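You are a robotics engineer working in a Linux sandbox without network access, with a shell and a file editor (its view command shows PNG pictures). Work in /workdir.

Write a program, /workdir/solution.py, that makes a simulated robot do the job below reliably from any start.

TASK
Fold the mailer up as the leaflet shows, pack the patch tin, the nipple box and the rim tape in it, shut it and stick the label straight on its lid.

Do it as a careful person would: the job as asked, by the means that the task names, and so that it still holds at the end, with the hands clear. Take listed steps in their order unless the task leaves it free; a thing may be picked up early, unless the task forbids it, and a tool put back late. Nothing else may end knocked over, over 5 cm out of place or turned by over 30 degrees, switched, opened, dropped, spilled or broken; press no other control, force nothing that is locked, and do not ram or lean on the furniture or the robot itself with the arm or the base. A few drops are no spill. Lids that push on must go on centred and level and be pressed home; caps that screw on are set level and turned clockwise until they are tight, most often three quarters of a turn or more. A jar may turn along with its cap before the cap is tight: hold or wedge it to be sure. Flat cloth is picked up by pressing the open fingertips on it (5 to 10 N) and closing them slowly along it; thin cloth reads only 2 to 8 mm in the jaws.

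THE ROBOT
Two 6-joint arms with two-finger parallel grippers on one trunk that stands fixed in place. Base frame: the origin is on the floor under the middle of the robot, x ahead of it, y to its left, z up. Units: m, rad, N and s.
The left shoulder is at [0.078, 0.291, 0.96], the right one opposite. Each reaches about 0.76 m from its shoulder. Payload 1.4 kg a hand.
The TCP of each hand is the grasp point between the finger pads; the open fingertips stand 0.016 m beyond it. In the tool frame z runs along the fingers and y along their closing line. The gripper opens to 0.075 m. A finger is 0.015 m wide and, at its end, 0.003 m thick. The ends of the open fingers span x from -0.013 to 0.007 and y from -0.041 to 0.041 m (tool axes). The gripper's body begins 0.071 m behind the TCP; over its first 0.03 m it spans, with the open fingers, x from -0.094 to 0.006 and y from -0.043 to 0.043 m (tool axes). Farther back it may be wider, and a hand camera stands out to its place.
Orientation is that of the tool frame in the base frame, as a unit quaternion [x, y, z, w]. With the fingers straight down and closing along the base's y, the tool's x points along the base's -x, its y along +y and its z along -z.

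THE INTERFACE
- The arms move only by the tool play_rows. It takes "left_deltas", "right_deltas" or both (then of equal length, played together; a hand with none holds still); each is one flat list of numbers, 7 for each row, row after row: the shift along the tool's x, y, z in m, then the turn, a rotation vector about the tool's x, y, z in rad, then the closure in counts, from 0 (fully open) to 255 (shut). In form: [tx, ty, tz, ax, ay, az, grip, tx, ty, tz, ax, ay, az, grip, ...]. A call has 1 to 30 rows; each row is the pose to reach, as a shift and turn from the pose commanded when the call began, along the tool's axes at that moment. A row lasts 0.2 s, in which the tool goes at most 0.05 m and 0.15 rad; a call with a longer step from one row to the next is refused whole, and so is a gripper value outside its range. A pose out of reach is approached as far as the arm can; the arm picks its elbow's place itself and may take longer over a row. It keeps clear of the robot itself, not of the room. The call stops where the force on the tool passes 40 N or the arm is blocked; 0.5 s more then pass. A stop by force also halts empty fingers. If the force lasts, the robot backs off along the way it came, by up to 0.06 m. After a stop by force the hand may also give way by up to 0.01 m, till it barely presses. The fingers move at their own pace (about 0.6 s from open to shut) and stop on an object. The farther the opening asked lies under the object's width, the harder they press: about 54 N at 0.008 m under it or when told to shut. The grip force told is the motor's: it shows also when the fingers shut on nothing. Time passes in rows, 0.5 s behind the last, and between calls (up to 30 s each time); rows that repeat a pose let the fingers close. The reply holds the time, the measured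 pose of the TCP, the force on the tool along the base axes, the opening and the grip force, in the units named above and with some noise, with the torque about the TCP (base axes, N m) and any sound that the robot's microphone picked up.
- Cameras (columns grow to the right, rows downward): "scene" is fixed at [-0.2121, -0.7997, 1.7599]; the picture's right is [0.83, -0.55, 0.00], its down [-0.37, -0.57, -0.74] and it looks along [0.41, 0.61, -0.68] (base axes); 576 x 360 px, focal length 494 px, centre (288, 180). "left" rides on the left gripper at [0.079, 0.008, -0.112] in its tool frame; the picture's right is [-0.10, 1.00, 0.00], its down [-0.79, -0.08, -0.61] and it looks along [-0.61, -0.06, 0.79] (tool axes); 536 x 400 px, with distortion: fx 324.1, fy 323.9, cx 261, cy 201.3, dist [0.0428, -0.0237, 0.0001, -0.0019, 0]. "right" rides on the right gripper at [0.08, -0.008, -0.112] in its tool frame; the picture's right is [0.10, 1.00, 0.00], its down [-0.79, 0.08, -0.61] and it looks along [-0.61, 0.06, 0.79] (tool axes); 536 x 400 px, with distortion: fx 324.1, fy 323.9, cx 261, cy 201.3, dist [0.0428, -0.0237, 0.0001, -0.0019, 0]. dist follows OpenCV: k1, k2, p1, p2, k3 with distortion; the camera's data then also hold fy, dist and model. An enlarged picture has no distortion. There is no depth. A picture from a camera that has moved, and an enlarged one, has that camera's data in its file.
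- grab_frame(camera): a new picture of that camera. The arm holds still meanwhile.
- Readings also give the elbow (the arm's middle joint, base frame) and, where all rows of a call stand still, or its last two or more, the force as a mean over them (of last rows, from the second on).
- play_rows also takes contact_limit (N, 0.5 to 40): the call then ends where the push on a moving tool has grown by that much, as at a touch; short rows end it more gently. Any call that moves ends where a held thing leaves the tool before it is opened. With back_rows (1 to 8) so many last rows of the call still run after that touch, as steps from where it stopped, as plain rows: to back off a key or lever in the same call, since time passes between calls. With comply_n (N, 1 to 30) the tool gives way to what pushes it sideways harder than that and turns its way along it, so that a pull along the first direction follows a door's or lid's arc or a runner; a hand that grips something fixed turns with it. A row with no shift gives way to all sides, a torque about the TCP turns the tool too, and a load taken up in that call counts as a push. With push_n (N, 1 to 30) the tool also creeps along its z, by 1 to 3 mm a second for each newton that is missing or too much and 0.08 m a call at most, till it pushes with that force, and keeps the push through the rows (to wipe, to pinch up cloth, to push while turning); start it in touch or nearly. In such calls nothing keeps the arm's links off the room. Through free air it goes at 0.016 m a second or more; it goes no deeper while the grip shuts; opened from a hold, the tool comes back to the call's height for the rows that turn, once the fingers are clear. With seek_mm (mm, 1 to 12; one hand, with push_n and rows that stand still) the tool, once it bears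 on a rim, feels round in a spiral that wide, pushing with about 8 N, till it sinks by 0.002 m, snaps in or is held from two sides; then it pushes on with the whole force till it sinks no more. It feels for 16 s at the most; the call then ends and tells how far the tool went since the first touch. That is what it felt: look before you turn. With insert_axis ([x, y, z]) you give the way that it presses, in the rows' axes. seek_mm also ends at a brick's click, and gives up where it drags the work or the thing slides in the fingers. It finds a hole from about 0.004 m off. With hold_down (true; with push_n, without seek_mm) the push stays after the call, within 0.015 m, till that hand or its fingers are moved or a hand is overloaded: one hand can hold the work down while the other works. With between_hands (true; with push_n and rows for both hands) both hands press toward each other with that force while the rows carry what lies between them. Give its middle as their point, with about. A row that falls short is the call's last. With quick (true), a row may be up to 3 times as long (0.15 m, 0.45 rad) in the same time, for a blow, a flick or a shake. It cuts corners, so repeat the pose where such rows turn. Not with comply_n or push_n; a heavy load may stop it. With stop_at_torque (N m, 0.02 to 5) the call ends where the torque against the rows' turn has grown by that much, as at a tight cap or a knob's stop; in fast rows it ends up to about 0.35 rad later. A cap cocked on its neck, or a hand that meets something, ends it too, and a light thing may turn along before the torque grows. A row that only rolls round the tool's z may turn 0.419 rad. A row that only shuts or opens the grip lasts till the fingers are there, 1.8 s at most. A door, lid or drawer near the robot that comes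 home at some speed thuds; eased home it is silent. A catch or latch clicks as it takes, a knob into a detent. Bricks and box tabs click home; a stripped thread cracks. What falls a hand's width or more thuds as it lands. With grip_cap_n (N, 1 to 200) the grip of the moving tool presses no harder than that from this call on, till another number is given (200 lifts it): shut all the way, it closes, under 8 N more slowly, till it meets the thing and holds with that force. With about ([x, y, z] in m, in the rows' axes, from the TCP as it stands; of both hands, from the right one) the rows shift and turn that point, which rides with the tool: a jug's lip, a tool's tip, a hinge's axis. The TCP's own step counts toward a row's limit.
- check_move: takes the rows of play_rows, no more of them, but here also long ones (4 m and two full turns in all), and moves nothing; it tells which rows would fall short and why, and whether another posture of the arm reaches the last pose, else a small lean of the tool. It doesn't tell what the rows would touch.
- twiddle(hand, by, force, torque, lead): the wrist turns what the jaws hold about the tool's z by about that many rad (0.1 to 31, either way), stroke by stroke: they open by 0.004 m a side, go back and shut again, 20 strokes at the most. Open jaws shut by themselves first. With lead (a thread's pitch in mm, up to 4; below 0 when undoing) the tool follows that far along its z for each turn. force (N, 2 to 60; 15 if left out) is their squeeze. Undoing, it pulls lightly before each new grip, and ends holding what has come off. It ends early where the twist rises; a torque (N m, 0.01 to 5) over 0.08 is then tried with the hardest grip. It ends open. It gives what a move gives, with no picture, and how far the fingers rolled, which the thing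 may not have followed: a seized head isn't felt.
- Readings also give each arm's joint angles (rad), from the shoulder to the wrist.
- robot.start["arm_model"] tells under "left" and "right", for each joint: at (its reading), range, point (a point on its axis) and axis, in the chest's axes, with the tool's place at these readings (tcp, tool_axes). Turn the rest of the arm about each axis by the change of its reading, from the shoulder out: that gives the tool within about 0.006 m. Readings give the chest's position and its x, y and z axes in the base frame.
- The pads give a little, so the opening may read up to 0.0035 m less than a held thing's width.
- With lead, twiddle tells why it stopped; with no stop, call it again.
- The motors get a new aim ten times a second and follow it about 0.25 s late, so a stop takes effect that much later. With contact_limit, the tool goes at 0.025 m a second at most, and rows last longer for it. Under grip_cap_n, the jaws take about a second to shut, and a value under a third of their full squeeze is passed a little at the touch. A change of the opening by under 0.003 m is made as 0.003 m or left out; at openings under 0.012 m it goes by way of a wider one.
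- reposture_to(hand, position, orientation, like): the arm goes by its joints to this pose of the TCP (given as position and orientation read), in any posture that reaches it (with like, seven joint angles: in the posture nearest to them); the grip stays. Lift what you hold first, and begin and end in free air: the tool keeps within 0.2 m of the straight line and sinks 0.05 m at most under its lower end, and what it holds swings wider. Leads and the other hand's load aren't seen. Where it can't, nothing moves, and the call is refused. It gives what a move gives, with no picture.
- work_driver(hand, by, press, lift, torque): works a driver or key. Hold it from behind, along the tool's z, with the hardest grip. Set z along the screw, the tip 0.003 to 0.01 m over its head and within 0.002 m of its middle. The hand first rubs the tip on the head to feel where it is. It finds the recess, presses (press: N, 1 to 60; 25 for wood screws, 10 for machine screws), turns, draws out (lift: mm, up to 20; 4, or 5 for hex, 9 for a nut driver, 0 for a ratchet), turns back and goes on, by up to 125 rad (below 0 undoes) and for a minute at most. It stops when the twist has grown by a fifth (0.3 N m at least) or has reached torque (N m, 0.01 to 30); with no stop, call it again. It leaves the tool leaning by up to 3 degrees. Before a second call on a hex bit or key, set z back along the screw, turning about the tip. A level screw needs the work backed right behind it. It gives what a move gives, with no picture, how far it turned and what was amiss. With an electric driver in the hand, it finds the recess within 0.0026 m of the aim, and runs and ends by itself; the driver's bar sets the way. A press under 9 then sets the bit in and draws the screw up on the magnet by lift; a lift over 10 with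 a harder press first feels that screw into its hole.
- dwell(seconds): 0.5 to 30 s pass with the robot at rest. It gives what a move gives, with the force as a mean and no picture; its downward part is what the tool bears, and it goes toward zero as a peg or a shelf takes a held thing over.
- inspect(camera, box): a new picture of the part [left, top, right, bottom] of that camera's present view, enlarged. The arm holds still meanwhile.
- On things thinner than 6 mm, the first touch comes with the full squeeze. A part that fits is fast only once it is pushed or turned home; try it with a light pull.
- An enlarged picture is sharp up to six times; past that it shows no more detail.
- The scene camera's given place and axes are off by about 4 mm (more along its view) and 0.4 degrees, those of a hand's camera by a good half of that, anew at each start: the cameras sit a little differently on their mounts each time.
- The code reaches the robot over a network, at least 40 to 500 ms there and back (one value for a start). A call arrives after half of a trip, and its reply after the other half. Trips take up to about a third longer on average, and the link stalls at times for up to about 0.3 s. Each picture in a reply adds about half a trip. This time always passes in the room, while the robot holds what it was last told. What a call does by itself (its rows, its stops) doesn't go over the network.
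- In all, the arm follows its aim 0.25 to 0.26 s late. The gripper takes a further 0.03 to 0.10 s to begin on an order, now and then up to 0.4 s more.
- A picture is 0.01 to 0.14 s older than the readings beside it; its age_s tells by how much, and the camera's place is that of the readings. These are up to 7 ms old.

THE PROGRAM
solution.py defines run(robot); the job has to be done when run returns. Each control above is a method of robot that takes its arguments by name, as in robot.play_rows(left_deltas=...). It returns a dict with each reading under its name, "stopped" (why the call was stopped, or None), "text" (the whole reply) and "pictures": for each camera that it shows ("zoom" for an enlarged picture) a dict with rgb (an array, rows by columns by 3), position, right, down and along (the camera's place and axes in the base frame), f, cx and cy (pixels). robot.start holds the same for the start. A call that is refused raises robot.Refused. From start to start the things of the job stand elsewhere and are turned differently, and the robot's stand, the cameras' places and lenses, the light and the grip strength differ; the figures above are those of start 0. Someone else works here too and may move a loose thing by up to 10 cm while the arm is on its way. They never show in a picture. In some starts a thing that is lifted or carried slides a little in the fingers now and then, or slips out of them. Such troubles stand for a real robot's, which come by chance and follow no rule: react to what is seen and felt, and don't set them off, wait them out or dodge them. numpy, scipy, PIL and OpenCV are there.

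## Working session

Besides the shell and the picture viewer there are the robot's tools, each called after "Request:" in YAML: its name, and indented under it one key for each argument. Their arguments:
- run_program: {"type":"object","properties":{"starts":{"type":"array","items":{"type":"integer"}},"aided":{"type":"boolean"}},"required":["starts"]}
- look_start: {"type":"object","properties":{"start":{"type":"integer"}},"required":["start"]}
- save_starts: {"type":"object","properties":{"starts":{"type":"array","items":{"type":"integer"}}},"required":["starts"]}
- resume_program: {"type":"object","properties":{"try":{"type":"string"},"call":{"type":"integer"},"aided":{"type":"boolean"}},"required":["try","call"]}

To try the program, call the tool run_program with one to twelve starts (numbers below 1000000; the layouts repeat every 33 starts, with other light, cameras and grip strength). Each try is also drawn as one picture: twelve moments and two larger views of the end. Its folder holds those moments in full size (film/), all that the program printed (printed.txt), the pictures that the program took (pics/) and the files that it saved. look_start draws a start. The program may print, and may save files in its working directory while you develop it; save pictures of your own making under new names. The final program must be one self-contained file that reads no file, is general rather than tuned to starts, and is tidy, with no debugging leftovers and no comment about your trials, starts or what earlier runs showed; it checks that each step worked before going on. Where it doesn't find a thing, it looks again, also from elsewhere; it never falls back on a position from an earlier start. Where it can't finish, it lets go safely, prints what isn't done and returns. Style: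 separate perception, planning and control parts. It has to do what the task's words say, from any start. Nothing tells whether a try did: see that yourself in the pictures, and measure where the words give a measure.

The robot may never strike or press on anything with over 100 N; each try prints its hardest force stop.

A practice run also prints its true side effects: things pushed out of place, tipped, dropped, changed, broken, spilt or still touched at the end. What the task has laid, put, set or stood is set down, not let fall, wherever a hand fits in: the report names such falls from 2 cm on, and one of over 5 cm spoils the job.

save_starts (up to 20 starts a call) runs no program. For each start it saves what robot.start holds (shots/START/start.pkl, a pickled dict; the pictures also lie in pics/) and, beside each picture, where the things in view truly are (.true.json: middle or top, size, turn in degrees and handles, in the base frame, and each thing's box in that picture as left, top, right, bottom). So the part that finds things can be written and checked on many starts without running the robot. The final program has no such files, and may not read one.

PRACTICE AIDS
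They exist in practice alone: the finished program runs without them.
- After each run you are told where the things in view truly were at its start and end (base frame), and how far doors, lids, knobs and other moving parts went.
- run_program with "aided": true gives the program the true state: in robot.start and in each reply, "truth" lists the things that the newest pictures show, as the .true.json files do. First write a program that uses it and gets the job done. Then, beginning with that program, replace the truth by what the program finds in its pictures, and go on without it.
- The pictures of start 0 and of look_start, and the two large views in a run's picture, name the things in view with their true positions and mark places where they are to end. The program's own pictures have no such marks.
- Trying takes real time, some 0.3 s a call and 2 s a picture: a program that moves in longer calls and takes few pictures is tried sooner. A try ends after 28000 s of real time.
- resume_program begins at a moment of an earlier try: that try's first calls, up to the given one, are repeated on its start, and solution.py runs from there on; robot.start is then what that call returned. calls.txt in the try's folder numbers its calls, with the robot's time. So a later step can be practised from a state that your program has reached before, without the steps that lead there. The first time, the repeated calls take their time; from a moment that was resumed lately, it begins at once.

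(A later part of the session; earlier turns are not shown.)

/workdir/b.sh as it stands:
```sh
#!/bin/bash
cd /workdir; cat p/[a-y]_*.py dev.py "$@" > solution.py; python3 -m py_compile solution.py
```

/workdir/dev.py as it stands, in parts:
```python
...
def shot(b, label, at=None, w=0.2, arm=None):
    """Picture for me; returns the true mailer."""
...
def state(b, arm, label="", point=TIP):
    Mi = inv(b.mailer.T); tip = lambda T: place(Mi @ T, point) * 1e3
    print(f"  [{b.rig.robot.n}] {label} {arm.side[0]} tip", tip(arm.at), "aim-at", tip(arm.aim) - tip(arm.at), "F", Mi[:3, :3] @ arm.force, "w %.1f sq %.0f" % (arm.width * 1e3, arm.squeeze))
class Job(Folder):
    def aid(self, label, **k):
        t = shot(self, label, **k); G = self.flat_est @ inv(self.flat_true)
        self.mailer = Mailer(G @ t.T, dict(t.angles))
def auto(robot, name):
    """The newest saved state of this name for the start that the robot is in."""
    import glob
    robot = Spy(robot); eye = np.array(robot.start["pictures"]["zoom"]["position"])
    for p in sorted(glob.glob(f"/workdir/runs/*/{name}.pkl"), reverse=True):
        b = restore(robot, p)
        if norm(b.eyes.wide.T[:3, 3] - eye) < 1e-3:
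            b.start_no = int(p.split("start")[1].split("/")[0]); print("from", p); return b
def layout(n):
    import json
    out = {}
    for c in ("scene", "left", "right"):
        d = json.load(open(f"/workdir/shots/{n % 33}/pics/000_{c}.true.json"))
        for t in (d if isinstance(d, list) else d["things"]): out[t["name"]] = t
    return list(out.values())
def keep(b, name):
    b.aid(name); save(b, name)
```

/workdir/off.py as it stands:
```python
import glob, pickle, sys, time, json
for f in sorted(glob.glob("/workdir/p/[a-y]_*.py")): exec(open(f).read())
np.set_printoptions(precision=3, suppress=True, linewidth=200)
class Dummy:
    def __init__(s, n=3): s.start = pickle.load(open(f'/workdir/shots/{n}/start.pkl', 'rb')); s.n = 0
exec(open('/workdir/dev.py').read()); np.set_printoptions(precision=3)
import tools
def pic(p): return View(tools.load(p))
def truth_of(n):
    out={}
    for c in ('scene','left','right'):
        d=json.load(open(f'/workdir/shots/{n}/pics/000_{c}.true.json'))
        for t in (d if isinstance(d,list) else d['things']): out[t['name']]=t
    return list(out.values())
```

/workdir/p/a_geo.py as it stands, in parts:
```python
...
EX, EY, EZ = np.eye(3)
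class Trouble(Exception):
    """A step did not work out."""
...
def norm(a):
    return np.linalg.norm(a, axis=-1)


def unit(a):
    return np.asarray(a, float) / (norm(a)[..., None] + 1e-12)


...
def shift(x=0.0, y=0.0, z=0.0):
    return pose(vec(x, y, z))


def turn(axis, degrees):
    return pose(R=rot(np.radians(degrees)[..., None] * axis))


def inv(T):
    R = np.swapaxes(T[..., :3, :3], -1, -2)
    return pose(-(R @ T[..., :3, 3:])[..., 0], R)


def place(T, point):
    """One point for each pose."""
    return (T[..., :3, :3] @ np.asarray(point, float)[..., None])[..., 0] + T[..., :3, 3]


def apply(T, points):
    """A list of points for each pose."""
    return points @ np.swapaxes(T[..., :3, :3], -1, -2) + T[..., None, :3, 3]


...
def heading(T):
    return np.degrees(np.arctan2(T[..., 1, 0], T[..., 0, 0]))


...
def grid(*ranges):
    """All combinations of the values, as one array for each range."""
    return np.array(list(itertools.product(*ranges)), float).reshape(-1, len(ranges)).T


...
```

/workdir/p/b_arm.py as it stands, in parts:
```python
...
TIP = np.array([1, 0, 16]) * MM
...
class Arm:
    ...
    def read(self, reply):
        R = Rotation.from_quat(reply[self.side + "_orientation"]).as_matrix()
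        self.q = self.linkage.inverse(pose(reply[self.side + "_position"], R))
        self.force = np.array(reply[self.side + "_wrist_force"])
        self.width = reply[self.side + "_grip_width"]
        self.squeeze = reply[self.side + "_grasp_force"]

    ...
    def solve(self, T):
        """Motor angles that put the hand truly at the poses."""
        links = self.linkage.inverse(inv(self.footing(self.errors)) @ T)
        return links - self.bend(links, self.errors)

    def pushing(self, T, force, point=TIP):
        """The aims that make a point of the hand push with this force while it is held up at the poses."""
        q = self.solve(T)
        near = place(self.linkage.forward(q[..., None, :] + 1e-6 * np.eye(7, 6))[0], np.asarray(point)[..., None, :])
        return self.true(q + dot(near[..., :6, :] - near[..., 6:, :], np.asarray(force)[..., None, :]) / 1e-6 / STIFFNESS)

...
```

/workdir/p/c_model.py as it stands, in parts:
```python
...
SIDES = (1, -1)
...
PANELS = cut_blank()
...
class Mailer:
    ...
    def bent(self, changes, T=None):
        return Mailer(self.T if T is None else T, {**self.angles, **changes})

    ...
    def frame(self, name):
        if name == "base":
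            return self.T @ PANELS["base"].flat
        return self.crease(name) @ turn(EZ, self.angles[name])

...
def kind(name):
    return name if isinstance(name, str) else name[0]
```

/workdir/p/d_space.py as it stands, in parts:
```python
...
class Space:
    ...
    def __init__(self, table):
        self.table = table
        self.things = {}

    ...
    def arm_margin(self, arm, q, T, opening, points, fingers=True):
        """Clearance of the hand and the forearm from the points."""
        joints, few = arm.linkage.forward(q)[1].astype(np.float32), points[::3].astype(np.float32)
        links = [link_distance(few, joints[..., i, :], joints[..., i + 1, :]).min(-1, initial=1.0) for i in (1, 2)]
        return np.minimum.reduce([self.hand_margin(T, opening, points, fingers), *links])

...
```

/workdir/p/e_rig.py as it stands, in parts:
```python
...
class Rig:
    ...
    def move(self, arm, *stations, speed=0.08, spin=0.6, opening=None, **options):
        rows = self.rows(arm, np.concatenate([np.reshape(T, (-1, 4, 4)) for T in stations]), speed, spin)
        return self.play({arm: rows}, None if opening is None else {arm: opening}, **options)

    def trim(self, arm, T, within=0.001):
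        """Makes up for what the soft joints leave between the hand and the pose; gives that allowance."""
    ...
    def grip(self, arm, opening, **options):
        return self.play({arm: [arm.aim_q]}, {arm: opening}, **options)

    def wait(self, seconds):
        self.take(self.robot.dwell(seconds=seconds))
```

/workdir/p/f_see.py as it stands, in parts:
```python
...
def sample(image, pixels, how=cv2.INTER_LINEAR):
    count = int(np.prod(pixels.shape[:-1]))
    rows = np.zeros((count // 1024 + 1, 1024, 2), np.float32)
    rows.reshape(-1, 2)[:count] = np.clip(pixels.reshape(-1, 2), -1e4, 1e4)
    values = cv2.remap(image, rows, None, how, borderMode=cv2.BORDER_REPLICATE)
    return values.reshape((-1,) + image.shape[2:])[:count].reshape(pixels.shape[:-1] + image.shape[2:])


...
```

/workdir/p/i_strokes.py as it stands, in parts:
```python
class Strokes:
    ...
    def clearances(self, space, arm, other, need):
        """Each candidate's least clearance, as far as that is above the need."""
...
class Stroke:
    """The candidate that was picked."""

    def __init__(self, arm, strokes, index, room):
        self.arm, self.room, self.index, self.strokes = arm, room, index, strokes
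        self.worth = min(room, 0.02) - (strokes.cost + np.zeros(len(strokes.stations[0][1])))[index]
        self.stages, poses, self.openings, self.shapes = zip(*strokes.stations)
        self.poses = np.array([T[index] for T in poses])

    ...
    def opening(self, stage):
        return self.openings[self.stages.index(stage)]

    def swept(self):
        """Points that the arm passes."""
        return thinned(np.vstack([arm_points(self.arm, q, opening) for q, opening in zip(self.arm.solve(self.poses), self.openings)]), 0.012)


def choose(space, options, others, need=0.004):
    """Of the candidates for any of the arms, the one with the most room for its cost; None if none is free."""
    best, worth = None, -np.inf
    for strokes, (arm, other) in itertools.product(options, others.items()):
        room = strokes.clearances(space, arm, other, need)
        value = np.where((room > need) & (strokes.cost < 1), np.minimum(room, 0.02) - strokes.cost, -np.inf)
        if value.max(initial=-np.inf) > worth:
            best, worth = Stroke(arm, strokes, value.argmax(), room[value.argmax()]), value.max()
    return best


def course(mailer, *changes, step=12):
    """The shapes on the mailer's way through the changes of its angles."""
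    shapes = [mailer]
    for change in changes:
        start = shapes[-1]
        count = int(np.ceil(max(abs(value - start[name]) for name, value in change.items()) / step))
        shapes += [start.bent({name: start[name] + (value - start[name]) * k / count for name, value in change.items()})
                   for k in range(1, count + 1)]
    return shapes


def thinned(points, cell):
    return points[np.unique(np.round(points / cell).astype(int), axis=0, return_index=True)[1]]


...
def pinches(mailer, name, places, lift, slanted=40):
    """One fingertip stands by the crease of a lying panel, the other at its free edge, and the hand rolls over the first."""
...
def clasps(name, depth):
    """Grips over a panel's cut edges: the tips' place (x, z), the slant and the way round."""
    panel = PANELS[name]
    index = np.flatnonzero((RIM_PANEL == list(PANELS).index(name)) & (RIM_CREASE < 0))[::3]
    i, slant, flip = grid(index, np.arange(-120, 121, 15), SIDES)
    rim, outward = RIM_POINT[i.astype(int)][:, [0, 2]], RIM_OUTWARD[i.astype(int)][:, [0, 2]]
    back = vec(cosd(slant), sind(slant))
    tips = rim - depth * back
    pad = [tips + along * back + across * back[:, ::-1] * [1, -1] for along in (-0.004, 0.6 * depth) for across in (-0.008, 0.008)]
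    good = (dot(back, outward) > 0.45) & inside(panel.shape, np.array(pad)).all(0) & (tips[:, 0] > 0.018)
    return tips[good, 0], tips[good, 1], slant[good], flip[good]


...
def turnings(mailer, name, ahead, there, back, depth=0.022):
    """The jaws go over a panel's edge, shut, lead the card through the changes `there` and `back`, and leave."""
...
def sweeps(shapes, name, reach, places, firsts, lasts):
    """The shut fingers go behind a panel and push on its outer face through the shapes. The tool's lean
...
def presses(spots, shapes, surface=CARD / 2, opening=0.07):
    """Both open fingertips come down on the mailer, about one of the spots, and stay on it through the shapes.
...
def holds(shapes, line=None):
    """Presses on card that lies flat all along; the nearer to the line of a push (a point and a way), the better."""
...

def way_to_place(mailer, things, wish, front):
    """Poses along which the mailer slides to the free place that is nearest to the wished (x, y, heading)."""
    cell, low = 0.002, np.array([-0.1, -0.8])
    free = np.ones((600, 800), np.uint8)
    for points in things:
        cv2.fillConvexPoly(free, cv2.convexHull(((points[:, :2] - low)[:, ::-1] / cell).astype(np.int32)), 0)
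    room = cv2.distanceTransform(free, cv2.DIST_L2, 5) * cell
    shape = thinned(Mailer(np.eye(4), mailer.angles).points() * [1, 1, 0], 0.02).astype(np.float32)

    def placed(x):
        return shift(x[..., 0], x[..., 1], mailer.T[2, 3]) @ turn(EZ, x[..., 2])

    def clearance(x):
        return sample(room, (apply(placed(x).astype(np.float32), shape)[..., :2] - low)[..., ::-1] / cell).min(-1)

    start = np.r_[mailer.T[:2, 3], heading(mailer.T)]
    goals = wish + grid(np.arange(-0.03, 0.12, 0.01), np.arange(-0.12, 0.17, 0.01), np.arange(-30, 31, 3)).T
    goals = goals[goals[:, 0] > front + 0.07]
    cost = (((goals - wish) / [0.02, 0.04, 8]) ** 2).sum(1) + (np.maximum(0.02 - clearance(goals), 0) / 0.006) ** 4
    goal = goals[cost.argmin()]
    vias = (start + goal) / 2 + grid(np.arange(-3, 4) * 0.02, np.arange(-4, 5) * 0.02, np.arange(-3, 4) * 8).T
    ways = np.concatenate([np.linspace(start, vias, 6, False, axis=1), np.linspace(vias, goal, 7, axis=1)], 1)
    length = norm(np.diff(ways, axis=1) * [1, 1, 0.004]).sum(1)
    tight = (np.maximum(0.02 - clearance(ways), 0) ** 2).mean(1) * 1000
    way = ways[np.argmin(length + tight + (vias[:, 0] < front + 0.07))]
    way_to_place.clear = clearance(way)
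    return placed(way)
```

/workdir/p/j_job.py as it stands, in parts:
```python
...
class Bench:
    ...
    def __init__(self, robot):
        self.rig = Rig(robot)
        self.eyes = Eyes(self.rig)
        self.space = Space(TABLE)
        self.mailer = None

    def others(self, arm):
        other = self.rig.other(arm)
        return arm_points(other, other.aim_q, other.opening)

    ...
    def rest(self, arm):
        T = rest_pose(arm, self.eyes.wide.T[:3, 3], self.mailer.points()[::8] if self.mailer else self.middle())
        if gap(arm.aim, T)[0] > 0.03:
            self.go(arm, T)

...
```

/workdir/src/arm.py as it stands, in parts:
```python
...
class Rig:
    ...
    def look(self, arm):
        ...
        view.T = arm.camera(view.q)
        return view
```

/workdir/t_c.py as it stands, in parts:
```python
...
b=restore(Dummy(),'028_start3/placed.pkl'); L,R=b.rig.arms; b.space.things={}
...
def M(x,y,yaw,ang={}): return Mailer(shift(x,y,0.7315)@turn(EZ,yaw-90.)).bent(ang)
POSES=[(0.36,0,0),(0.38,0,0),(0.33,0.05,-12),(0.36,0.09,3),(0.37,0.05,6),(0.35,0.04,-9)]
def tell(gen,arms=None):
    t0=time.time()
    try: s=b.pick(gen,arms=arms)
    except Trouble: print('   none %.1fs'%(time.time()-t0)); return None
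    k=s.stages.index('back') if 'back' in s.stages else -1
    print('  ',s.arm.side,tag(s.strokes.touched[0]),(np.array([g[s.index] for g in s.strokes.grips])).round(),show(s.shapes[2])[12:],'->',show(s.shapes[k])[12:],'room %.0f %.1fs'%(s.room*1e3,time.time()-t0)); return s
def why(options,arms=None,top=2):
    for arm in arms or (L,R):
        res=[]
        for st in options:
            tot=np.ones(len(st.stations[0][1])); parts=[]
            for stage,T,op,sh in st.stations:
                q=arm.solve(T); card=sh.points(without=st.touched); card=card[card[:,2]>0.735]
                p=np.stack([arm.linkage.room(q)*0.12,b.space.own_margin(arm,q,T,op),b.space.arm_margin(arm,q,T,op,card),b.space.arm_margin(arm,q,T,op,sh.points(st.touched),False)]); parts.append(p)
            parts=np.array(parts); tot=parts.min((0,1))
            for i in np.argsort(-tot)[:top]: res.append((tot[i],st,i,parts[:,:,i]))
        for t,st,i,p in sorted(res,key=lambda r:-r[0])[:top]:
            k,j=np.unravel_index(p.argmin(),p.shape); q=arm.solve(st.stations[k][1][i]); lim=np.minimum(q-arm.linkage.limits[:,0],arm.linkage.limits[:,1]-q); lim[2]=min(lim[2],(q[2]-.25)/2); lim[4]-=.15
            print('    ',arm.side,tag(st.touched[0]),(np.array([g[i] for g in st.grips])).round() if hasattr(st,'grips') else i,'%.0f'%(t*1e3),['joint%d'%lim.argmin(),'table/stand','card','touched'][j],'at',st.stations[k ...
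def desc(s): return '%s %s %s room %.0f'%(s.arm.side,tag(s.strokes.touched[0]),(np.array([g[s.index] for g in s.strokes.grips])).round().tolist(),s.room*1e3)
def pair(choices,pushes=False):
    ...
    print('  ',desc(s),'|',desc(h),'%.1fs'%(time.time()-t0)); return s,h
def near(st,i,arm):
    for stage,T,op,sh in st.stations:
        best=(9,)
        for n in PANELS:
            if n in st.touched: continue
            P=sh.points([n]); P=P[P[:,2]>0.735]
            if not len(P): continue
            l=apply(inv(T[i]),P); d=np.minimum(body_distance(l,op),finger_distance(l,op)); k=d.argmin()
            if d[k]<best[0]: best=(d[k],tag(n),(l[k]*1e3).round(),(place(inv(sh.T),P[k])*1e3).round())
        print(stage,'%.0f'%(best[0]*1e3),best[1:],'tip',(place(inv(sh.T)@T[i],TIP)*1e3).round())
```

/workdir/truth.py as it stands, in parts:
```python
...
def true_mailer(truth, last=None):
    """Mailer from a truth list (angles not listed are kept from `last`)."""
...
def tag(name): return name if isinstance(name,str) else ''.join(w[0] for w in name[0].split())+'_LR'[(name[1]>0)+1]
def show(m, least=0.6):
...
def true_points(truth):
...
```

```bash
cd /workdir && cat > t1.py <<'EOF'
exec(open('/workdir/t_c.py').read())
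def final(m,ear,top=143):
    return [turnings(m,ear,a,[{"back":85,ear:0},{"back":top,ear:lag}],[{"back":84,ear:0}]) for a in {0,-min(m[ear],20)} for lag in (-20,)]
e=('back ear',-1)
for P in [(0.34,0.07,-10),(0.37,0.07,0),(0.37,0.02,10),(0.34,-0.03,0),(0.31,0.07,-10)]:
    print(P); why(final(M(*P,{'front':84,'back':45,e:31}),e),[L],top=3)
print('other')
for P in [(0.34,0.02,0),(0.34,0.07,10)]:
    print(P); why(final(M(*P,{'front':84,'back':45}),e),[L],top=3)
print('32')
for P in [(0.34,0.02,0),(0.34,0.07,10)]:
    print(P); why(final(M(*P,{'front':84,'back':32,e:31}),e),[L],top=2)
EOF
time python3 t1.py
```

```text
(0.34, 0.07, -10)
     left beL [ 36. -11.  45.   1.] -3 joint5 at over 0,-10.0 front=84 back=45 beL=31 | mins [-3. -3. 15. 44.]
     left beL [36.  5. 45.  1.] -3 joint5 at over 0,-10.0 front=84 back=45 beL=31 | mins [-3. -3. 25. 55.]
     left beL [30. 10. 60.  1.] -6 joint5 at over 0,-10.0 front=84 back=45 beL=31 | mins [-6. -6. 12. 56.]
(0.37, 0.07, 0)
     left beL [ 36. -11.  45.   1.] -3 table/stand at there 0,0.0 front=84 back=55 beL=8 | mins [ 5. -3. 13. 44.]
     left beL [36.  5. 45.  1.] -4 joint3 at in 0,0.0 front=84 back=45 beL=31 | mins [-4. -4. 23. 55.]
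     left beL [22. 18. 30.  1.] -7 table/stand at there 0,0.0 front=84 back=55 beL=8 | mins [17. -7. 14. 52.]
(0.37, 0.02, 10)
     left beL [30. 10. 60.  1.] 3 joint5 at over 0,10.0 front=84 back=45 beL=31 | mins [ 3.  3. 11. 56.]
     left beL [36.  5. 45.  1.] -0 joint5 at over 0,10.0 front=84 back=45 beL=31 | mins [-0. -0. 23. 55.]
     left beL [ 36. -11.  45.   1.] -3 table/stand at there 0,10.0 front=84 back=55 beL=8 | mins [-1. -3. 13. 44.]
(0.34, -0.03, 0)
     left beL [36.  5. 45.  1.] 1 joint5 at over .0,0.0 front=84 back=45 beL=31 | mins [ 1.  1. 23. 55.]
     left beL [25. 13. 45.  1.] -2 joint5 at over .0,0.0 front=84 back=45 beL=31 | mins [-2. -2. 16. 54.]
     left beL [30. 10. 60.  1.] -3 joint3 at in .0,0.0 front=84 back=45 beL=31 | mins [-3. -3. 11. 56.]
(0.31, 0.07, -10)
     left beL [ 36. -11.  45.   1.] -3 joint5 at over 0,-10.0 front=84 back=45 beL=31 | mins [-3. -3. 15. 44.]
     left beL [ 36. -11.  45.   1.] -3 table/stand at there 0,-10.0 front=84 back=55 beL=8 | mins [ 3. -3. 13. 44.]
     left beL [36.  5. 45.  1.] -3 joint5 at over 0,-10.0 front=84 back=45 beL=31 | mins [-3. -3. 25. 55.]
other
(0.34, 0.02, 0)
     left beL [36.  5. 45.  1.] -18 joint3 at in 0,0.0 front=84 back=45 | mins [-18. -18.  25.  55.]
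     left beL [25. 13. 45.  1.] -21 joint3 at in 0,0.0 front=84 back=45 | mins [-21. -21.  18.  54.]
     left beL [ 36. -11.  45.   1.] -23 table/stand at over 0,0.0 front=84 back=45 | mins [ -9. -23.  15.  44.]
(0.34, 0.07, 10)
     left beL [25. 13. 45.  1.] -6 table/stand at over 0,10.0 front=84 back=45 | mins [ 5. -6. 18. 54.]
     left beL [32.  9. 30. -1.] -7 card at there 0,10.0 front=84 back=120 beL=-12 | mins [-5. -5. -7. 57.]
     left beL [22. 18. 30. -1.] -9 card at there 0,10.0 front=84 back=131 beL=-16 | mins [-6. -6. -9. 52.]
32
(0.34, 0.02, 0)
     left beL [32.  9. 30. -1.] -7 card at there 0,0.0 front=84 back=64 beL=12 | mins [16. 15. -7. 57.]
     left beL [32. -6. 30. -1.] -7 card at there 0,0.0 front=84 back=64 beL=12 | mins [14. -0. -7. 49.]
(0.34, 0.07, 10)
     left beL [36.  5. 45.  1.] 4 joint3 at in 0,10.0 front=84 back=32 beL=31 | mins [ 4.  4. 23. 55.]
     left beL [25. 13. 45.  1.] 1 joint3 at in 0,10.0 front=84 back=32 beL=31 | mins [ 1.  1. 16. 54.]
real	0m2.662s
user	0m2.737s
sys	0m0.116s
```

```bash
cd /workdir && sed -i 's/np.arange(-120, 121, 15), SIDES)/np.arange(-120, 121, 10), SIDES)/' p/i_strokes.py && cat > t1.py <<'EOF'
exec(open('/workdir/t_c.py').read())
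def room(options,arm):
    s=choose(b.space,options,{arm:None},0.0); return s.room*1e3 if s else -1
def final(m,ear,top=143):
    return [turnings(m,ear,a,[{"back":mid},{"back":95,ear:5},{"back":top,ear:-20}],[{"back":84,ear:0}]) for a in (-20,0,15) for mid in (m['back']+1,80)]
def first(m,ear,top):
    return [turnings(m,ear,a,[{"back":top,ear:last}],[{"back":0.55*top-3}]) for a in (10,20) for last in (30,45,60)]
e=('back ear',-1)
for yaw in (-10,0,10):
  print('yaw',yaw,' cols y=-0.03,0.02,0.07,0.12: first70 second90 | same(45,31) same(32,31)')
  for x in (0.28,0.31,0.34,0.37):
    print(x,end='  ')
    for y in (-0.03,0.02,0.07,0.12):
        P=(x,y,yaw); f={'front':84}
        r=[room(first(M(*P,{**f,e:21}),e,70),L),room(first(M(*P,{**f,e:31,'back':32}),e,90),L),room(final(M(*P,{**f,'back':45,e:31}),e),L),room(final(M(*P,{**f,'back':32,e:31}),e),L)]
        print('%3d %3d |%3d %3d'%tuple(r),end='     ',flush=True)
    print()
EOF
time python3 t1.py
```

```text
yaw -10  cols y=-0.03,0.02,0.07,0.12: first70 second90 | same(45,31) same(32,31)
0.28   15   7 | 14  -1      15   7 |  9  -1      12   7 |  7  -1      13   7 | 10   3     
0.31   15   8 |  7  -1      15   8 |  7  -1      13   8 | -1  -1       6   8 | 10   3     
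0.34    6   8 |  3  -1       6   8 | -1  -1      -1   8 | -1  -1      -1   8 |  8  -1     
0.37   -1   8 | -1  -1      -1   8 | -1  -1      -1   8 | -1  -1      -1   8 |  7  -1     
yaw 0  cols y=-0.03,0.02,0.07,0.12: first70 second90 | same(45,31) same(32,31)
0.28    3  -1 | -1   0       3  -1 | 14   1      10   1 | 14   1      10   1 | 14  -1     
0.31   15   7 |  1  -1      15   7 | 14   1      11   7 | 14  -1      10   7 |  7  -1     
0.34   15   8 |  1  -1      15   8 | 12  -1      15   8 |  7  -1      15   8 |  1  -1     
0.37   15   8 |  2  -1      15   8 |  7  -1      10   8 |  3  -1       4   8 | -1  -1     
yaw 10  cols y=-0.03,0.02,0.07,0.12: first70 second90 | same(45,31) same(32,31)
0.28    3  -1 | -1  -1       3  -1 | -1  -1       3  -1 |  6   1       3  -1 |  6   2     
0.31    3  -1 | -1  -1       3  -1 | -1   3       3  -1 | 14   4       5   1 | 14   1     
0.34   15   8 | -1  -1      15   7 |  1   3      10   7 | 14   1      10   7 | 14  -1     
0.37   15   8 | -1  -1      15   8 |  2  -1      15   8 | 14  -1      15   8 |  7  -1     
real	0m30.050s
user	0m29.994s
sys	0m0.176s
```

```bash
cd /workdir && cat > t1.py <<'EOF'
exec(open('/workdir/t_c.py').read())
def room(options,arm):
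    s=choose(b.space,options,{arm:None},0.0); return s.room*1e3 if s else -1
def go(m,w,top,lasts,aheads):
    return [turnings(m,w,a,[{"back":top,w:last}],[{"back":0.57*top}]) for a in aheads for last in lasts]
e=('wing',-1)
for yaw in (-10,0,10):
  print('yaw',yaw,' cols y=-0.03,0.02,0.07,0.12: wing21->70, wing35->70, ->90 | (32,25)->143 (45,25)->143 (45,0)->143')
  for x in (0.31,0.34,0.37):
    print(x,end='  ')
    for y in (-0.03,0.02,0.07,0.12):
        P=(x,y,yaw); f={'front':84}
        r=[room(go(M(*P,{**f,e:21}),e,70,(20,45),(20,)),L),room(go(M(*P,{**f,e:35}),e,70,(20,45),(20,)),L),room(go(M(*P,{**f,e:35}),e,90,(0,20,45),(20,)),L)]
        r+=[room(go(M(*P,{**f,'back':k,e:w}),e,143,(-25,0),(-20,0,20)),L) for k,w in ((32,25),(45,25),(45,0))]
        print('%2d %2d %2d |%2d %2d %2d'%tuple(r),end='     ',flush=True)
    print()
EOF
time python3 t1.py
```

```text
yaw -10  cols y=-0.03,0.02,0.07,0.12: wing21->70, wing35->70, ->90 | (32,25)->143 (45,25)->143 (45,0)->143
0.31  20 23 -1 |-1 -1 -1     20 23 -1 |-1 -1  4     18 23 -1 |-1  7 -1      9 23 -1 |-1 -1 -1     
0.34  -1 -1 -1 |11 11  1     -1 -1 -1 |-1 13 -1      1  1 -1 |-1  0 -1      3 14 -1 |-1 -1 -1     
0.37  -1 -1 -1 |-1 10 -1     -1 -1 -1 |-1  0 -1     -1  3 -1 |-1 -1 -1     -1  4 -1 |-1 -1 -1     
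yaw 0  cols y=-0.03,0.02,0.07,0.12: wing21->70, wing35->70, ->90 | (32,25)->143 (45,25)->143 (45,0)->143
0.31  25 29 13 |-1 -1 -1     24 24 13 |-1  0 -1     20 20 -1 |-1 -1 -1     20 23 -1 |-1  2  2     
0.34  24 26 -1 |-1 -1 -1     24 27 -1 |-1 -1 -1     20 23 -1 |-1 -1  6     20 23 -1 |-1  9 -1     
0.37  20 13 -1 |-1 -1 -1     18 18 -1 |-1 -1 -1      9 16 -1 |-1  4  4      0  9 -1 |-1  3 -1     
yaw 10  cols y=-0.03,0.02,0.07,0.12: wing21->70, wing35->70, ->90 | (32,25)->143 (45,25)->143 (45,0)->143
0.31  19 24  6 |-1 -1  5     19 21  4 |-1  5  5     19 19 11 |-1 -1 -1     19 24 -1 |-1 -1 -1     
0.34  25 24  7 |13 13 17     20 31 18 |-1  7 -1     19 26 13 |-1 -1 -1     21 21 -1 |-1 -1 -1     
0.37  20 20  7 |-1 11 11     25 29  6 |-1 -1 -1     23 23 -1 |-1  1 -1     20 21 -1 |-1 -1  5     
real	0m23.357s
user	0m23.306s
sys	0m0.239s
```

```bash
cd /workdir && python3 - <<'EOF'
p='p/i_strokes.py'; s=open(p).read()
a=s.index('def way_to_place(')
s=s[:a]+'''class Slide:
    """Plans how the mailer slides over the table between the things. A place is (x, y, heading)."""

    CELL, CORNER = 0.002, np.array([-0.1, -0.8])

    def __init__(self, mailer, space):
        free = np.ones((600, 800), np.uint8)
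        for points in space.things.values():
            low = points[points[:, 2] < space.table + 0.03]
            cv2.fillConvexPoly(free, cv2.convexHull(((low[:, :2] - self.CORNER)[:, ::-1] / self.CELL).astype(np.int32)), 0)
        self.room = cv2.distanceTransform(free, cv2.DIST_L2, 5) * self.CELL
        self.shape = thinned(mailer.bent({}, np.eye(4)).points() * [1, 1, 0], 0.02).astype(np.float32)
        self.start, self.height = np.r_[mailer.T[:2, 3], heading(mailer.T)], mailer.T[2, 3]
        self.nearest = space.front + 0.045

    def poses(self, places):
        return shift(places[..., 0], places[..., 1], self.height) @ turn(EZ, places[..., 2])

    def clearance(self, places):
        points = apply(self.poses(places).astype(np.float32), self.shape)[..., :2]
        return sample(self.room, (points - self.CORNER)[..., ::-1] / self.CELL).min(-1)

    def places(self, wish):
        """Free places, those nearest to the wish first."""
        places = wish + grid(np.arange(-3, 8) * 0.015, np.arange(-7, 8) * 0.02, np.arange(-7, 8) * 4).T
        places = places[places[:, 0] > self.nearest]
        cost = (((places - wish) / [0.02, 0.04, 8]) ** 2).sum(1) + (np.maximum(0.02 - self.clearance(places), 0) / 0.006) ** 4
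        return places[np.argsort(cost)]

    def way(self, goal):
        """Poses from the start to the goal."""
        vias = (self.start + goal) / 2 + grid(np.arange(-3, 4) * 0.02, np.arange(-4, 5) * 0.02, np.arange(-3, 4) * 8).T
        ways = np.concatenate([np.linspace(self.start, vias, 6, False, axis=1), np.linspace(vias, goal, 7, axis=1)], 1)
        length = norm(np.diff(ways, axis=1) * [1, 1, 0.004]).sum(1)
        tight = (np.maximum(0.02 - self.clearance(ways), 0) ** 2).mean(1) * 1000
        return self.poses(ways[np.argmin(length + tight + (vias[:, 0] < self.nearest))])
'''
open(p,'w').write(s)
EOF
cat > t1.py <<'EOF'
exec(open('/workdir/t_c.py').read())
def room(options,arm):
    s=choose(b.space,options,{arm:None},0.002); return s.room*1e3 if s else -1
def final(m,ear,top=143):
    return [turnings(m,ear,a,[{"back":mid},{"back":95,ear:5},{"back":top,ear:-20}],[{"back":84,ear:0}]) for a in (-20,0) for mid in (m['back']+1,)]
def first(m,ear,top):
    return [turnings(m,ear,a,[{"back":top,ear:last}],[{"back":0.55*top-3}]) for a in (20,) for last in (30,45,60)]
for n in range(int(sys.argv[1]),33,2):
    tr=layout(n); m0=true_mailer(tr); b.space.things=true_points(tr); b.space.front=m0.points()[:,0].min()
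    m=m0.bent({'front':84}); sl=Slide(m,b.space); t0=time.time(); best=(-9,)
    for k,pl in enumerate(sl.places(np.array([0.33,0.03,-90]))[:120]):
        mm=m.bent({},sl.poses(pl))
        for arm in (L,R):
            e=('back ear',-arm.sign); r=[room(final(mm.bent({'back':45,e:31}),e),arm)]
            if r[0]>best[0]-4 and r[0]>0:
                r+=[room(first(mm.bent({e:21}),e,70),arm),room(first(mm.bent({e:31,'back':32}),e,90),arm)]
                v=min(r[0]-3,r[1]-1,r[2]+1)
                if v>best[0]: best=(v,k,arm.side,pl+[0,0,90],np.round(r),'clear %.0f'%(sl.clearance(pl)*1e3))
        if best[0]>=7.5: break
    print(n,'front %.2f'%b.space.front,'%.1f'%best[0],*best[1:],'%.0fs'%(time.time()-t0),flush=True)
EOF
(python3 t1.py 0 > /tmp/o0 & python3 t1.py 1 > /tmp/o1; wait); sort -n /tmp/o0 /tmp/o1
```

```text
0 front 0.22 8.4 0 left [0.33 0.07 4.  ] [15. 15.  7.] clear 15 0s
1 front 0.24 8.4 3 left [ 0.3   0.05 -4.  ] [13. 15.  7.] clear 17 1s
2 front 0.28 7.9 6 right [0.33 0.01 4.  ] [16. 16.  7.] clear 91 2s
3 front 0.28 9.5 0 left [0.33 0.03 0.  ] [15. 16.  9.] clear 46 0s
4 front 0.17 8.3 1 left [0.345 0.07  4.   ] [11. 16.  9.] clear 17 1s
5 front 0.20 8.9 0 left [0.33 0.01 0.  ] [12. 16.  9.] clear 34 1s
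6 front 0.27 7.9 5 right [0.33 0.01 4.  ] [16. 16.  7.] clear 45 1s
7 front 0.29 9.5 2 left [0.345 0.03  4.   ] [14. 16.  9.] clear 22 1s
8 front 0.29 9.5 1 left [0.345 0.03  4.   ] [14. 16.  9.] clear 45 1s
9 front 0.23 7.9 5 right [0.33 0.01 4.  ] [16. 16.  7.] clear 45 2s
10 front 0.18 9.5 0 left [0.33 0.03 0.  ] [15. 16.  9.] clear 32 0s
11 front 0.18 7.9 30 right [0.315 0.01  4.   ] [15. 12.  7.] clear 13 9s
12 front 0.15 9.5 0 left [0.33 0.03 0.  ] [15. 16.  9.] clear 29 0s
13 front 0.30 7.5 2 right [0.345 0.03  4.   ] [11. 16.  7.] clear 81 1s
14 front 0.19 7.9 4 right [0.33 0.01 4.  ] [16. 16.  7.] clear 15 2s
15 front 0.25 7.9 2 right [ 0.33 -0.01  0.  ] [16. 16.  7.] clear 31 1s
16 front 0.24 9.5 0 left [0.33 0.03 0.  ] [15. 16.  9.] clear 20 0s
17 front 0.22 7.9 0 right [ 0.33 -0.01  0.  ] [16. 16.  7.] clear 19 0s
18 front 0.21 7.6 0 left [0.33 0.05 0.  ] [11. 16.  9.] clear 30 0s
19 front 0.18 9.5 0 left [0.33 0.03 0.  ] [15. 16.  9.] clear 80 0s
20 front 0.24 7.9 6 right [0.33 0.01 4.  ] [16. 16.  7.] clear 64 2s
21 front 0.23 9.5 0 left [0.33 0.03 0.  ] [15. 16.  9.] clear 48 0s
22 front 0.29 7.9 4 right [ 0.345 -0.03   0.   ] [14. 16.  7.] clear 21 1s
23 front 0.29 7.9 2 right [ 0.345 -0.01   0.   ] [16. 16.  7.] clear 47 1s
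24 front 0.24 8.4 13 left [0.3  0.09 0.  ] [14. 11.  7.] clear 21 2s
25 front 0.20 9.5 0 left [0.33 0.03 0.  ] [15. 16.  9.] clear 24 0s
26 front 0.17 8.4 10 left [ 0.3   0.05 -4.  ] [13. 15.  7.] clear 23 2s
27 front 0.21 7.9 4 right [0.33 0.01 4.  ] [16. 16.  7.] clear 38 1s
28 front 0.20 8.4 0 left [0.345 0.09  8.   ] [15. 15.  7.] clear 17 0s
29 front 0.24 8.4 1 left [0.33 0.07 4.  ] [15. 15.  7.] clear 29 1s
30 front 0.26 9.5 0 left [0.33 0.03 0.  ] [15. 16.  9.] clear 85 0s
31 front 0.12 8.4 2 left [0.315 0.05  0.   ] [15. 16.  7.] clear 25 1s
32 front 0.28 7.9 4 right [0.33 0.01 4.  ] [16. 16.  7.] clear 42 1s
```

```bash
cd /workdir && python3 - <<'EOF'
p='p/i_strokes.py'; s=open(p).read()
a=s.index('def choose('); z=s.index('def course(')
s=s[:a]+'''def choose(space, options, others, need=0.004):
    """Of the candidates for any of the arms, the one with the most room for its cost; None if none is free.
    `others` gives for each arm the points that the other arm takes up, if it is at work."""
    best, worth = None, -np.inf
    for strokes, (arm, other) in itertools.product(options, others.items()):
        room = strokes.clearances(space, arm, other, need)
        value = np.where((room > need) & (strokes.cost < 1), np.minimum(room, 0.02) - strokes.cost, -np.inf)
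        if value.max(initial=-np.inf) > worth:
            worth = value.max()
            best = Stroke(arm, strokes, value.argmax(), room[value.argmax()], worth)
    return best


'''+s[z:]
s=s.replace('''    def __init__(self, arm, strokes, index, room):
        self.arm, self.room, self.index, self.strokes = arm, room, index, strokes
        self.worth = min(room, 0.02) - (strokes.cost + np.zeros(len(strokes.stations[0][1])))[index]
''','''    def __init__(self, arm, strokes, index, room, worth):
        self.arm, self.room, self.worth, self.panel, self.hold = arm, room, worth, strokes.touched[0], None
        self.index, self.strokes = index, strokes
''')
s=s.replace("self.nearest = space.front + 0.045","self.nearest = space.front + (0.045 if mailer[\"front\"] > 60 else 0.06)")
s+='''

def first(results):
    return next((result for result in results if result), None)


class Planner:
    """Finds a stroke for each piece of work on a given mailer; None where there is none."""

    def __init__(self, space, arms):
        self.space, self.arms, self.need = space, arms, 0.004

    def alone(self, options, arms=None):
        return choose(self.space, options, dict.fromkeys(arms or self.arms), self.need)

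    def with_hold(self, options, pushes=False):
        """A stroke, and in its `hold` a press by the other hand that keeps the mailer in place meanwhile."""
        found = []
        for arm, other in (self.arms, self.arms[::-1]):
            stroke = self.alone(options, [arm])
            if stroke:
                tips = place(inv(stroke.shapes[0].T) @ stroke["there"], TIP)
                line = (tips[0], unit((tips[-1] - tips[0]) * [1, 1, 0])) if pushes else None
                stroke.hold = choose(self.space, [holds(stroke.shapes[::2], line)], {other: stroke.swept()}, self.need)
                found += [stroke] if stroke.hold else []
        return max(found, key=lambda stroke: stroke.worth + stroke.hold.worth, default=None)

    def shove(self, mailer, way):
        spots = grid((-0.03, 0, 0.03), [0], np.arange(0, 180, 30), [0]).T
        return self.alone([presses(spots, [mailer.bent({}, T) for T in way])])

    def pinch(self, mailer, name):
        places = {"front": [-0.06, -0.03, 0.03, 0.06], "back ear": [-0.01, 0, 0.01], "inner": [-0.008, 0, 0.008]}[kind(name)]
        return first(self.alone([pinches(mailer, name, places, lift, slanted)]) for slanted, lift in ((10, 55), (10, 45), (20, 45)))

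    def front_sweep(self, mailer):
        shapes = course(mailer, {"front": 149})
        return self.with_hold([sweeps(shapes, "front", 0.054, (-0.055, -0.028, 0.028, 0.055), grid([right], (-30, -15, 0)).T,
                                      grid([right], (-20, 0, 15)).T) for right in (-20, 0, 20)], True)

    def back_lift(self, mailer, ear):
        """Leads the back wall up by its ear."""
        return first(self.alone([turnings(mailer, ear, ahead, [{"back": top, ear: last}], [{"back": 0.55 * top - 3}])
                                 for ahead in (10, 20) for last in (30, 45, 60)])
                     for top in (92, 82, 70, 60) if 0.5 * top > mailer["back"] + 7)

    def back_fold(self, mailer, ear):
        """Leads the back wall on, far past upright; its ear is bent straight so that it passes over the side panel."""
        return self.alone([turnings(mailer, ear, ahead, [{"back": max(upright, mailer["back"] + 1)}, {"back": 95, ear: 5},
                                                         {"back": 146, ear: -20}], [{"back": 84, ear: 0}])
                           for ahead in (-min(20, mailer[ear]), 0) for upright in (0, 80)])

    def ear_sweep(self, mailer, ear, top):
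        signs = [ear[1], 1 if ear[0] == "back ear" else -1]
        low = min(PANELS[ear].low, PANELS[ear].high, key=lambda z: place(mailer.frame(ear), z * EZ)[2])
        return self.with_hold([sweeps(course(mailer, {ear: top}), ear, 0.036, [low - np.sign(low) * 0.011],
                                      grid((20, 35, 50), (-15, 0, 15, 30)).T * signs, grid((0, 20, 35), (-45, -30, -15, 0, 15)).T * signs)])
'''
open(p,'w').write(s)
open('p/k_fold.py','w').write('''

class Hands(Bench):
    """The ways to move and bend the card."""

    def planned(self, plan, wish=(0.34, 0.03, -90)):
        """What the plan gives for the mailer where it lies, or else after it was shoved to a better place."""
        for _ in range(4):
            stroke = plan(self.mailer)
            if stroke:
                return stroke
            self.shove(plan, wish)
        raise Trouble("the hands find no room for the work")

    def shove(self, plan, wish):
        """Slides the mailer to a place near the wished one where the plan has room to spare."""
        rig, slide, mailer = self.rig, Slide(self.mailer, self.space), self.mailer
        places = slide.places(np.array(wish))
        for need, count in ((0.009, 25), (0.006, 60), (0.004, 120)):
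            self.planner.need = need
            stroke = first(plan(mailer.bent({}, slide.poses(goal))) and self.planner.shove(mailer, slide.way(goal)) for goal in places[:count])
            self.planner.need = 0.004
            if stroke:
                break
        else:
            raise Trouble("there is no place on the table where the hands reach the work")
        arm, down = stroke.arm, stroke["down"]
        tell("shove", stroke)
        drag = 6 * unit(np.gradient(place(down, TIP), axis=0) * [1, 1, 0]) * np.linspace(0.5, 1, len(down))[:, None]
        self.reach(stroke)
        rig.move(arm, down[0], arm.pushing(down[0], -8 * EZ), speed=0.04)
        rig.move(arm, arm.pushing(down, drag - 8 * EZ), speed=0.06, spin=0.3)
        state(self, arm, "drag")
        self.mailer = stroke.shapes[-1]
        rig.move(arm, arm.at, shift(z=0.05) @ down[-1])
        self.look()

    def reach(self, stroke):
        """Takes the hand to where the stroke begins; an idle hand that is in its way goes to rest first."""
        arm, T = stroke.arm, stroke.poses
        if self.holder is None and self.space.arm_margin(arm, arm.solve(T), T, max(stroke.openings), self.others(arm)).min() < 0.03:
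            self.rest(self.rig.other(arm))
        self.go(arm, T[0], stroke.openings[0])

    @contextlib.contextmanager
    def held(self, hold, force=12):
        """One hand presses the mailer on the table while the other works."""
        rig, arm, T = self.rig, hold.arm, hold["down"][0]
        tell("hold", hold)
        self.reach(hold)
        rig.move(arm, T, arm.pushing(T, -force * EZ), speed=0.04)
        self.holder = arm
        try:
            yield
        finally:
            self.holder = None
            rig.move(arm, T, hold["in"])

    def pinch(self, stroke):
        """Raises a lying panel: it is squeezed between its edge and its crease, and the hand rolls over."""
        rig, arm, roll, span = self.rig, stroke.arm, stroke["roll"], stroke.opening("in")
        tell("pinch", stroke)
        pivot = min(span / 2 * EY, -span / 2 * EY, key=lambda side: place(roll[-1], side)[2])
        pressed = arm.pushing(roll, -11 * EZ, TIP + pivot * np.r_[0.5, np.ones(len(roll) - 1)][:, None])
        self.reach(stroke)
        rig.move(arm, shift(z=0.004) @ stroke["down"][0], speed=0.05)
        rig.trim(arm, shift(z=0.004) @ stroke["down"][0])
        rig.move(arm, arm.pushing(stroke["down"], -4 * EZ), pressed[0], speed=0.03)
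        rig.grip(arm, 0, grip_cap_n=8)
        state(self, arm, "pinched")
        if not rig.move(arm, pressed[1:], spin=0.4):
            state(self, arm, "rolled")
            rig.wait(2)
            rig.move(arm, roll[-1])
        rig.grip(arm, span)
        rig.move(arm, shift(z=0.04) @ arm.aim)
        self.mailer = self.mailer.bent({stroke.panel: 0.47 * stroke.shapes[-1][stroke.panel]})
        self.look()

    def sweep(self, stroke, force=5, linger=6):
        """Pushes a panel over with the shut fingers while the other hand holds the mailer."""
        rig, arm, there = self.rig, stroke.arm, stroke["there"]
        tell("sweep", stroke)
        push = np.array([shape.frame(stroke.panel)[:3, 1] for shape in stroke.shapes[-len(there):]])
        with self.held(stroke.hold):
            self.reach(stroke)
            rig.trim(arm, stroke["in"][0], 0.002)
            rig.move(arm, stroke["under"], there[0], speed=0.04)
            rig.move(arm, arm.pushing(there, push * force * np.linspace(0.2, 1, len(there))[:, None]), speed=0.06)
            state(self, arm, "swept"); shot(self, "swept")
            rig.wait(linger)
            back = there[:len(there) * 2 // 5:-1]
            rig.move(arm, back, speed=0.1)
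            rig.move(arm, back[-1] @ shift(z=-0.07), speed=0.1)
        self.mailer = self.mailer.bent({stroke.panel: 0.57 * stroke.shapes[-1][stroke.panel]})
        self.look()

    def lead(self, stroke, linger=6):
        """Takes a panel by its faces, leads it along the stroke and lets it go."""
        rig, arm = self.rig, stroke.arm
        tell("lead", stroke)
        self.reach(stroke)
        rig.trim(arm, stroke["in"][0], 0.002)
        rig.move(arm, stroke["over"], speed=0.04)
        rig.move(arm, stroke["there"][0], opening=0, grip_cap_n=30, speed=0.03)
        state(self, arm, "shut")
        rig.move(arm, stroke["there"], speed=0.07, spin=0.5)
        state(self, arm, "led"); shot(self, "led")
        rig.wait(linger)
        rig.move(arm, stroke["back"], speed=0.1)
        rig.grip(arm, stroke.opening("open"))
        rig.move(arm, stroke["out"])
        self.mailer = stroke.shapes[-1]
        self.look()
''')
p='p/j_job.py'; s=open(p).read()
s=s.replace('''        self.mailer = None

''','''        self.planner = Planner(self.space, self.rig.arms)
        self.mailer = self.holder = None

''')
open(p,'w').write(s)
p='p/d_space.py'; s=open(p).read()
s=s.replace("        self.table = table\n","        self.table, self.front = table, 0.0\n")
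open(p,'w').write(s)
s=open('dev.py').read()
s=s.replace("class Job(Folder):","class Job(Hands):\n    def look(self): self.aid('look')")
s=s.replace('''            b.start_no = int(p.split("start")[1].split("/")[0]); print("from", p); return b''','''            b.start_no = int(p.split("start")[1].split("/")[0]); print("from", p)
            b.planner, b.holder = Planner(b.space, b.rig.arms), None
            if not hasattr(b.space, "front"): b.space.front = getattr(b, "front", None) or b.mailer.points()[:, 0].min()
            return b''')
s+='''def desc(s): return '%s %s %s room %.0f' % (s.arm.side, tag(s.panel), np.array([g[s.index] for g in s.strokes.grips]).round().astype(int).tolist(), s.room * 1e3)
def tell(what, s): print(what, desc(s), show(s.shapes[s.stages.index("back") if "back" in s.stages else -1]) if what in ("shove", "lead") else "")
'''
open('dev.py','w').write(s)
s=open('t_c.py').read()
a=s.index('def tell('); z=s.index('def why(')
s=s[:a]+s[z:]
a=s.index('def desc('); z=s.index('def near(')
s=s[:a]+'''b.planner=PL=Planner(b.space,b.rig.arms); b.space.front=0.2
def say(f,*a):
    t0=time.time(); s=f(*a)
    print('  ',desc(s) if s else 'none','| '+desc(s.hold) if s and s.hold else '','%.1fs'%(time.time()-t0)); return s
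'''+s[z:]
open('t_c.py','w').write(s)
EOF
cat > x/f5.py <<'EOF'

def run(robot):
    b = auto(robot, "back"); rig = b.rig; P = b.planner; ear = ("back ear", -1)
    for i in range(2):
        b.lead(b.planned(lambda m: P.back_fold(m, ear), (0.33, 0.03, -90)))
        if b.mailer["back"] > 78: break
    keep(b, "walls")
    for ear in itertools.product(("back ear", "front ear"), SIDES):
        b.sweep(b.planned(lambda m: P.ear_sweep(m, ear, 157), (0.36, 0.02, -90)), 3)
    for arm in rig.arms: b.rest(arm)
    keep(b, "ears")
EOF
./b.sh x/f5.py; cat > t1.py <<'EOF'
exec(open('/workdir/t_c.py').read())
for P in POSES:
    print(P); m=M(*P,{'front':84,'back':84})
    for ear in itertools.product(('back ear','front ear'),SIDES):
        say(PL.ear_sweep,m,ear,157); m=m.bent({ear:92})
EOF
python3 t1.py
```

```text
(0.36, 0, 0)
   none  0.3s
   none  0.3s
   right feR [-17, 35, 0, 20, 0, 0] room 12 | left base [-150, 0, 90, -15] room 18 1.2s
   left feL [17, -35, 0, -20, 0, 180] room 12 | right base [150, 0, 90, 15] room 26 1.1s
(0.38, 0, 0)
   none  0.3s
   none  0.3s
   right feR [-17, 35, 0, 20, 0, 0] room 12 | left base [-150, 0, 90, -15] room 18 1.2s
   left feL [17, -35, 0, -20, 0, 180] room 12 | right base [150, 0, 90, 15] room 26 1.2s
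(0.33, 0.05, -12)
   none  0.3s
   left beL [-17, -35, -15, -20, -30, 0] room 6 | right base [150, -20, 150, 15] room 14 0.8s
   right feR [-17, 35, 0, 20, 0, 0] room 12 | left base [-150, 0, 90, -15] room 18 1.1s
   left feL [17, -20, -15, 0, 0, 0] room 14 | right base [150, -40, 0, 0] room 9 1.1s
(0.36, 0.09, 3)
   none  0.3s
   left beL [-17, -35, -15, -20, -30, 0] room 6 | right base [150, 0, 0, 30] room 16 0.7s
   right feR [-17, 35, 0, 20, 0, 0] room 12 | left base [-150, 0, 90, -15] room 18 1.6s
   left feL [17, -35, 0, -20, 0, 180] room 12 | right base [150, 0, 30, 30] room 19 0.9s
(0.37, 0.05, 6)
   none  0.2s
   none  0.2s
   right feR [-17, 35, 0, 20, 0, 0] room 12 | left base [-150, 0, 90, -15] room 18 1.1s
   left feL [17, -35, 0, -20, 0, 180] room 12 | right base [150, 0, 90, 15] room 26 0.9s
(0.35, 0.04, -9)
   none  0.3s
   left beL [-17, -35, -15, -20, -30, 0] room 6 | right base [150, -20, 150, 15] room 14 0.8s
   right feR [-17, 35, 0, 20, 0, 0] room 12 | left base [-150, 0, 90, -15] room 18 1.3s
   left feL [17, -35, 0, -20, 0, 180] room 12 | right base [150, 0, 30, 30] room 19 1.2s
```

```bash
cd /workdir && cat > t1.py <<'EOF'
exec(open('/workdir/t_c.py').read())
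ear=('back ear',-1)
for P in POSES[:2]+[(0.33,0.03,0)]:
  m=M(*P,{'front':84,'back':84}); print(P)
  for reach in (0.036,0.042):
    st=sweeps(course(m,{ear:157}),ear,reach,[-0.017],grid((20,35,45,55),(-40,-30,-15,0,15)).T*[-1,1],grid((0,15,30,45),(-50,-40,-30,-15)).T*[-1,1])
    room=st.clearances(b.space,L,None,0.0); room[st.cost>1]=-1
    for i in np.argsort(-room)[:4]: print(reach,'%.0f'%(room[i]*1e3),[int(g[i]) for g in st.grips],'cost %.3f'%st.cost[i])
near(st,room.argmax(),L)
EOF
python3 t1.py
```

```text
(0.36, 0, 0)
0.036 7 [-17, -35, -15, -45, -30, 315] cost 0.003
0.036 7 [-17, -45, -30, -45, -30, 315] cost 0.002
0.036 7 [-17, -45, -40, -45, -30, 315] cost 0.004
0.036 7 [-17, -20, -30, -45, -30, 315] cost 0.006
0.042 8 [-17, -55, -30, 0, -40, 270] cost 0.005
0.042 7 [-17, -35, -40, -15, -15, 180] cost 0.006
0.042 7 [-17, -35, -40, 0, -40, 270] cost 0.007
0.042 7 [-17, -20, -40, -15, -15, 180] cost 0.008
(0.38, 0, 0)
0.036 7 [-17, -35, -40, -45, -30, 315] cost 0.005
0.036 7 [-17, -35, -15, -45, -30, 315] cost 0.003
0.036 7 [-17, -45, -40, -45, -30, 315] cost 0.004
0.036 7 [-17, -45, -30, -45, -30, 315] cost 0.002
0.042 8 [-17, -55, -30, 0, -40, 270] cost 0.005
0.042 7 [-17, -35, -40, -15, -15, 180] cost 0.006
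0.042 7 [-17, -35, -40, 0, -40, 270] cost 0.007
0.042 7 [-17, -20, -40, -15, -15, 180] cost 0.008
(0.33, 0.03, 0)
0.036 7 [-17, -45, -30, -45, -30, 315] cost 0.002
0.036 7 [-17, -35, 0, -45, -30, 315] cost 0.002
0.036 7 [-17, -45, -40, -45, -30, 315] cost 0.004
0.036 7 [-17, -35, -30, -45, -30, 315] cost 0.004
0.042 8 [-17, -55, -30, 0, -40, 270] cost 0.005
0.042 7 [-17, -35, -40, -15, -15, 180] cost 0.006
0.042 7 [-17, -35, -40, 0, -40, 270] cost 0.007
0.042 7 [-17, -20, -40, -15, -15, 180] cost 0.008
in 47 ('wL', array([-43., -90., -17.]), array([-137.,   69.,  118.])) tip [-154.   65.   14.]
under 36 ('back', array([ 33., -28.,  52.]), array([-85.,  57.,   4.])) tip [-136.   76.   13.]
there 33 ('back', array([ 23., -30.,  49.]), array([-85.,  58.,  12.])) tip [-133.   70.   13.]
there 29 ('wL', array([-53., -72., -36.]), array([-137.,   69.,  118.])) tip [-132.   60.   14.]
there 23 ('wL', array([-68., -66., -42.]), array([-140.,   70.,  125.])) tip [-130.   51.   15.]
there 17 ('wL', array([-82., -60., -48.]), array([-140.,   70.,  133.])) tip [-126.   42.   16.]
there 9 ('wL', array([-95., -52., -54.]), array([-140.,   71.,  141.])) tip [-120.   34.   17.]
there 10 ('wL', array([-104.,  -39.,  -56.]), array([-140.,   71.,  141.])) tip [-114.   27.   18.]
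there 8 ('wL', array([-101.,  -17.,  -48.]), array([-140.,   70.,  125.])) tip [-107.   22.   18.]
there 12 ('wL', array([-106.,   -3.,  -49.]), array([-140.,   70.,  125.])) tip [-99.  18.  19.]
there 13 ('wL', array([-104.,   13.,  -44.]), array([-137.,   69.,  118.])) tip [-90.  16.  19.]
there 13 ('wL', array([-105.,   27.,  -45.]), array([-137.,   69.,  118.])) tip [-81.  16.  19.]
there 15 ('wL', array([-104.,   24.,  -41.]), array([-121.,   69.,  119.])) tip [-74.  17.  19.]
there 14 ('wL', array([-108.,   55.,  -50.]), array([-140.,   70.,  125.])) tip [-66.  20.  18.]
there 13 ('wL', array([-106.,   12.,  -45.]), array([-85.,  70., 131.])) tip [-60.  24.  18.]
there 10 ('wL', array([-103.,   24.,  -47.]), array([-85.,  70., 131.])) tip [-54.  29.  18.]
there 8 ('lid', array([-97.,  20., -47.]), array([-69.,  70., 128.])) tip [-49.  35.  17.]
```

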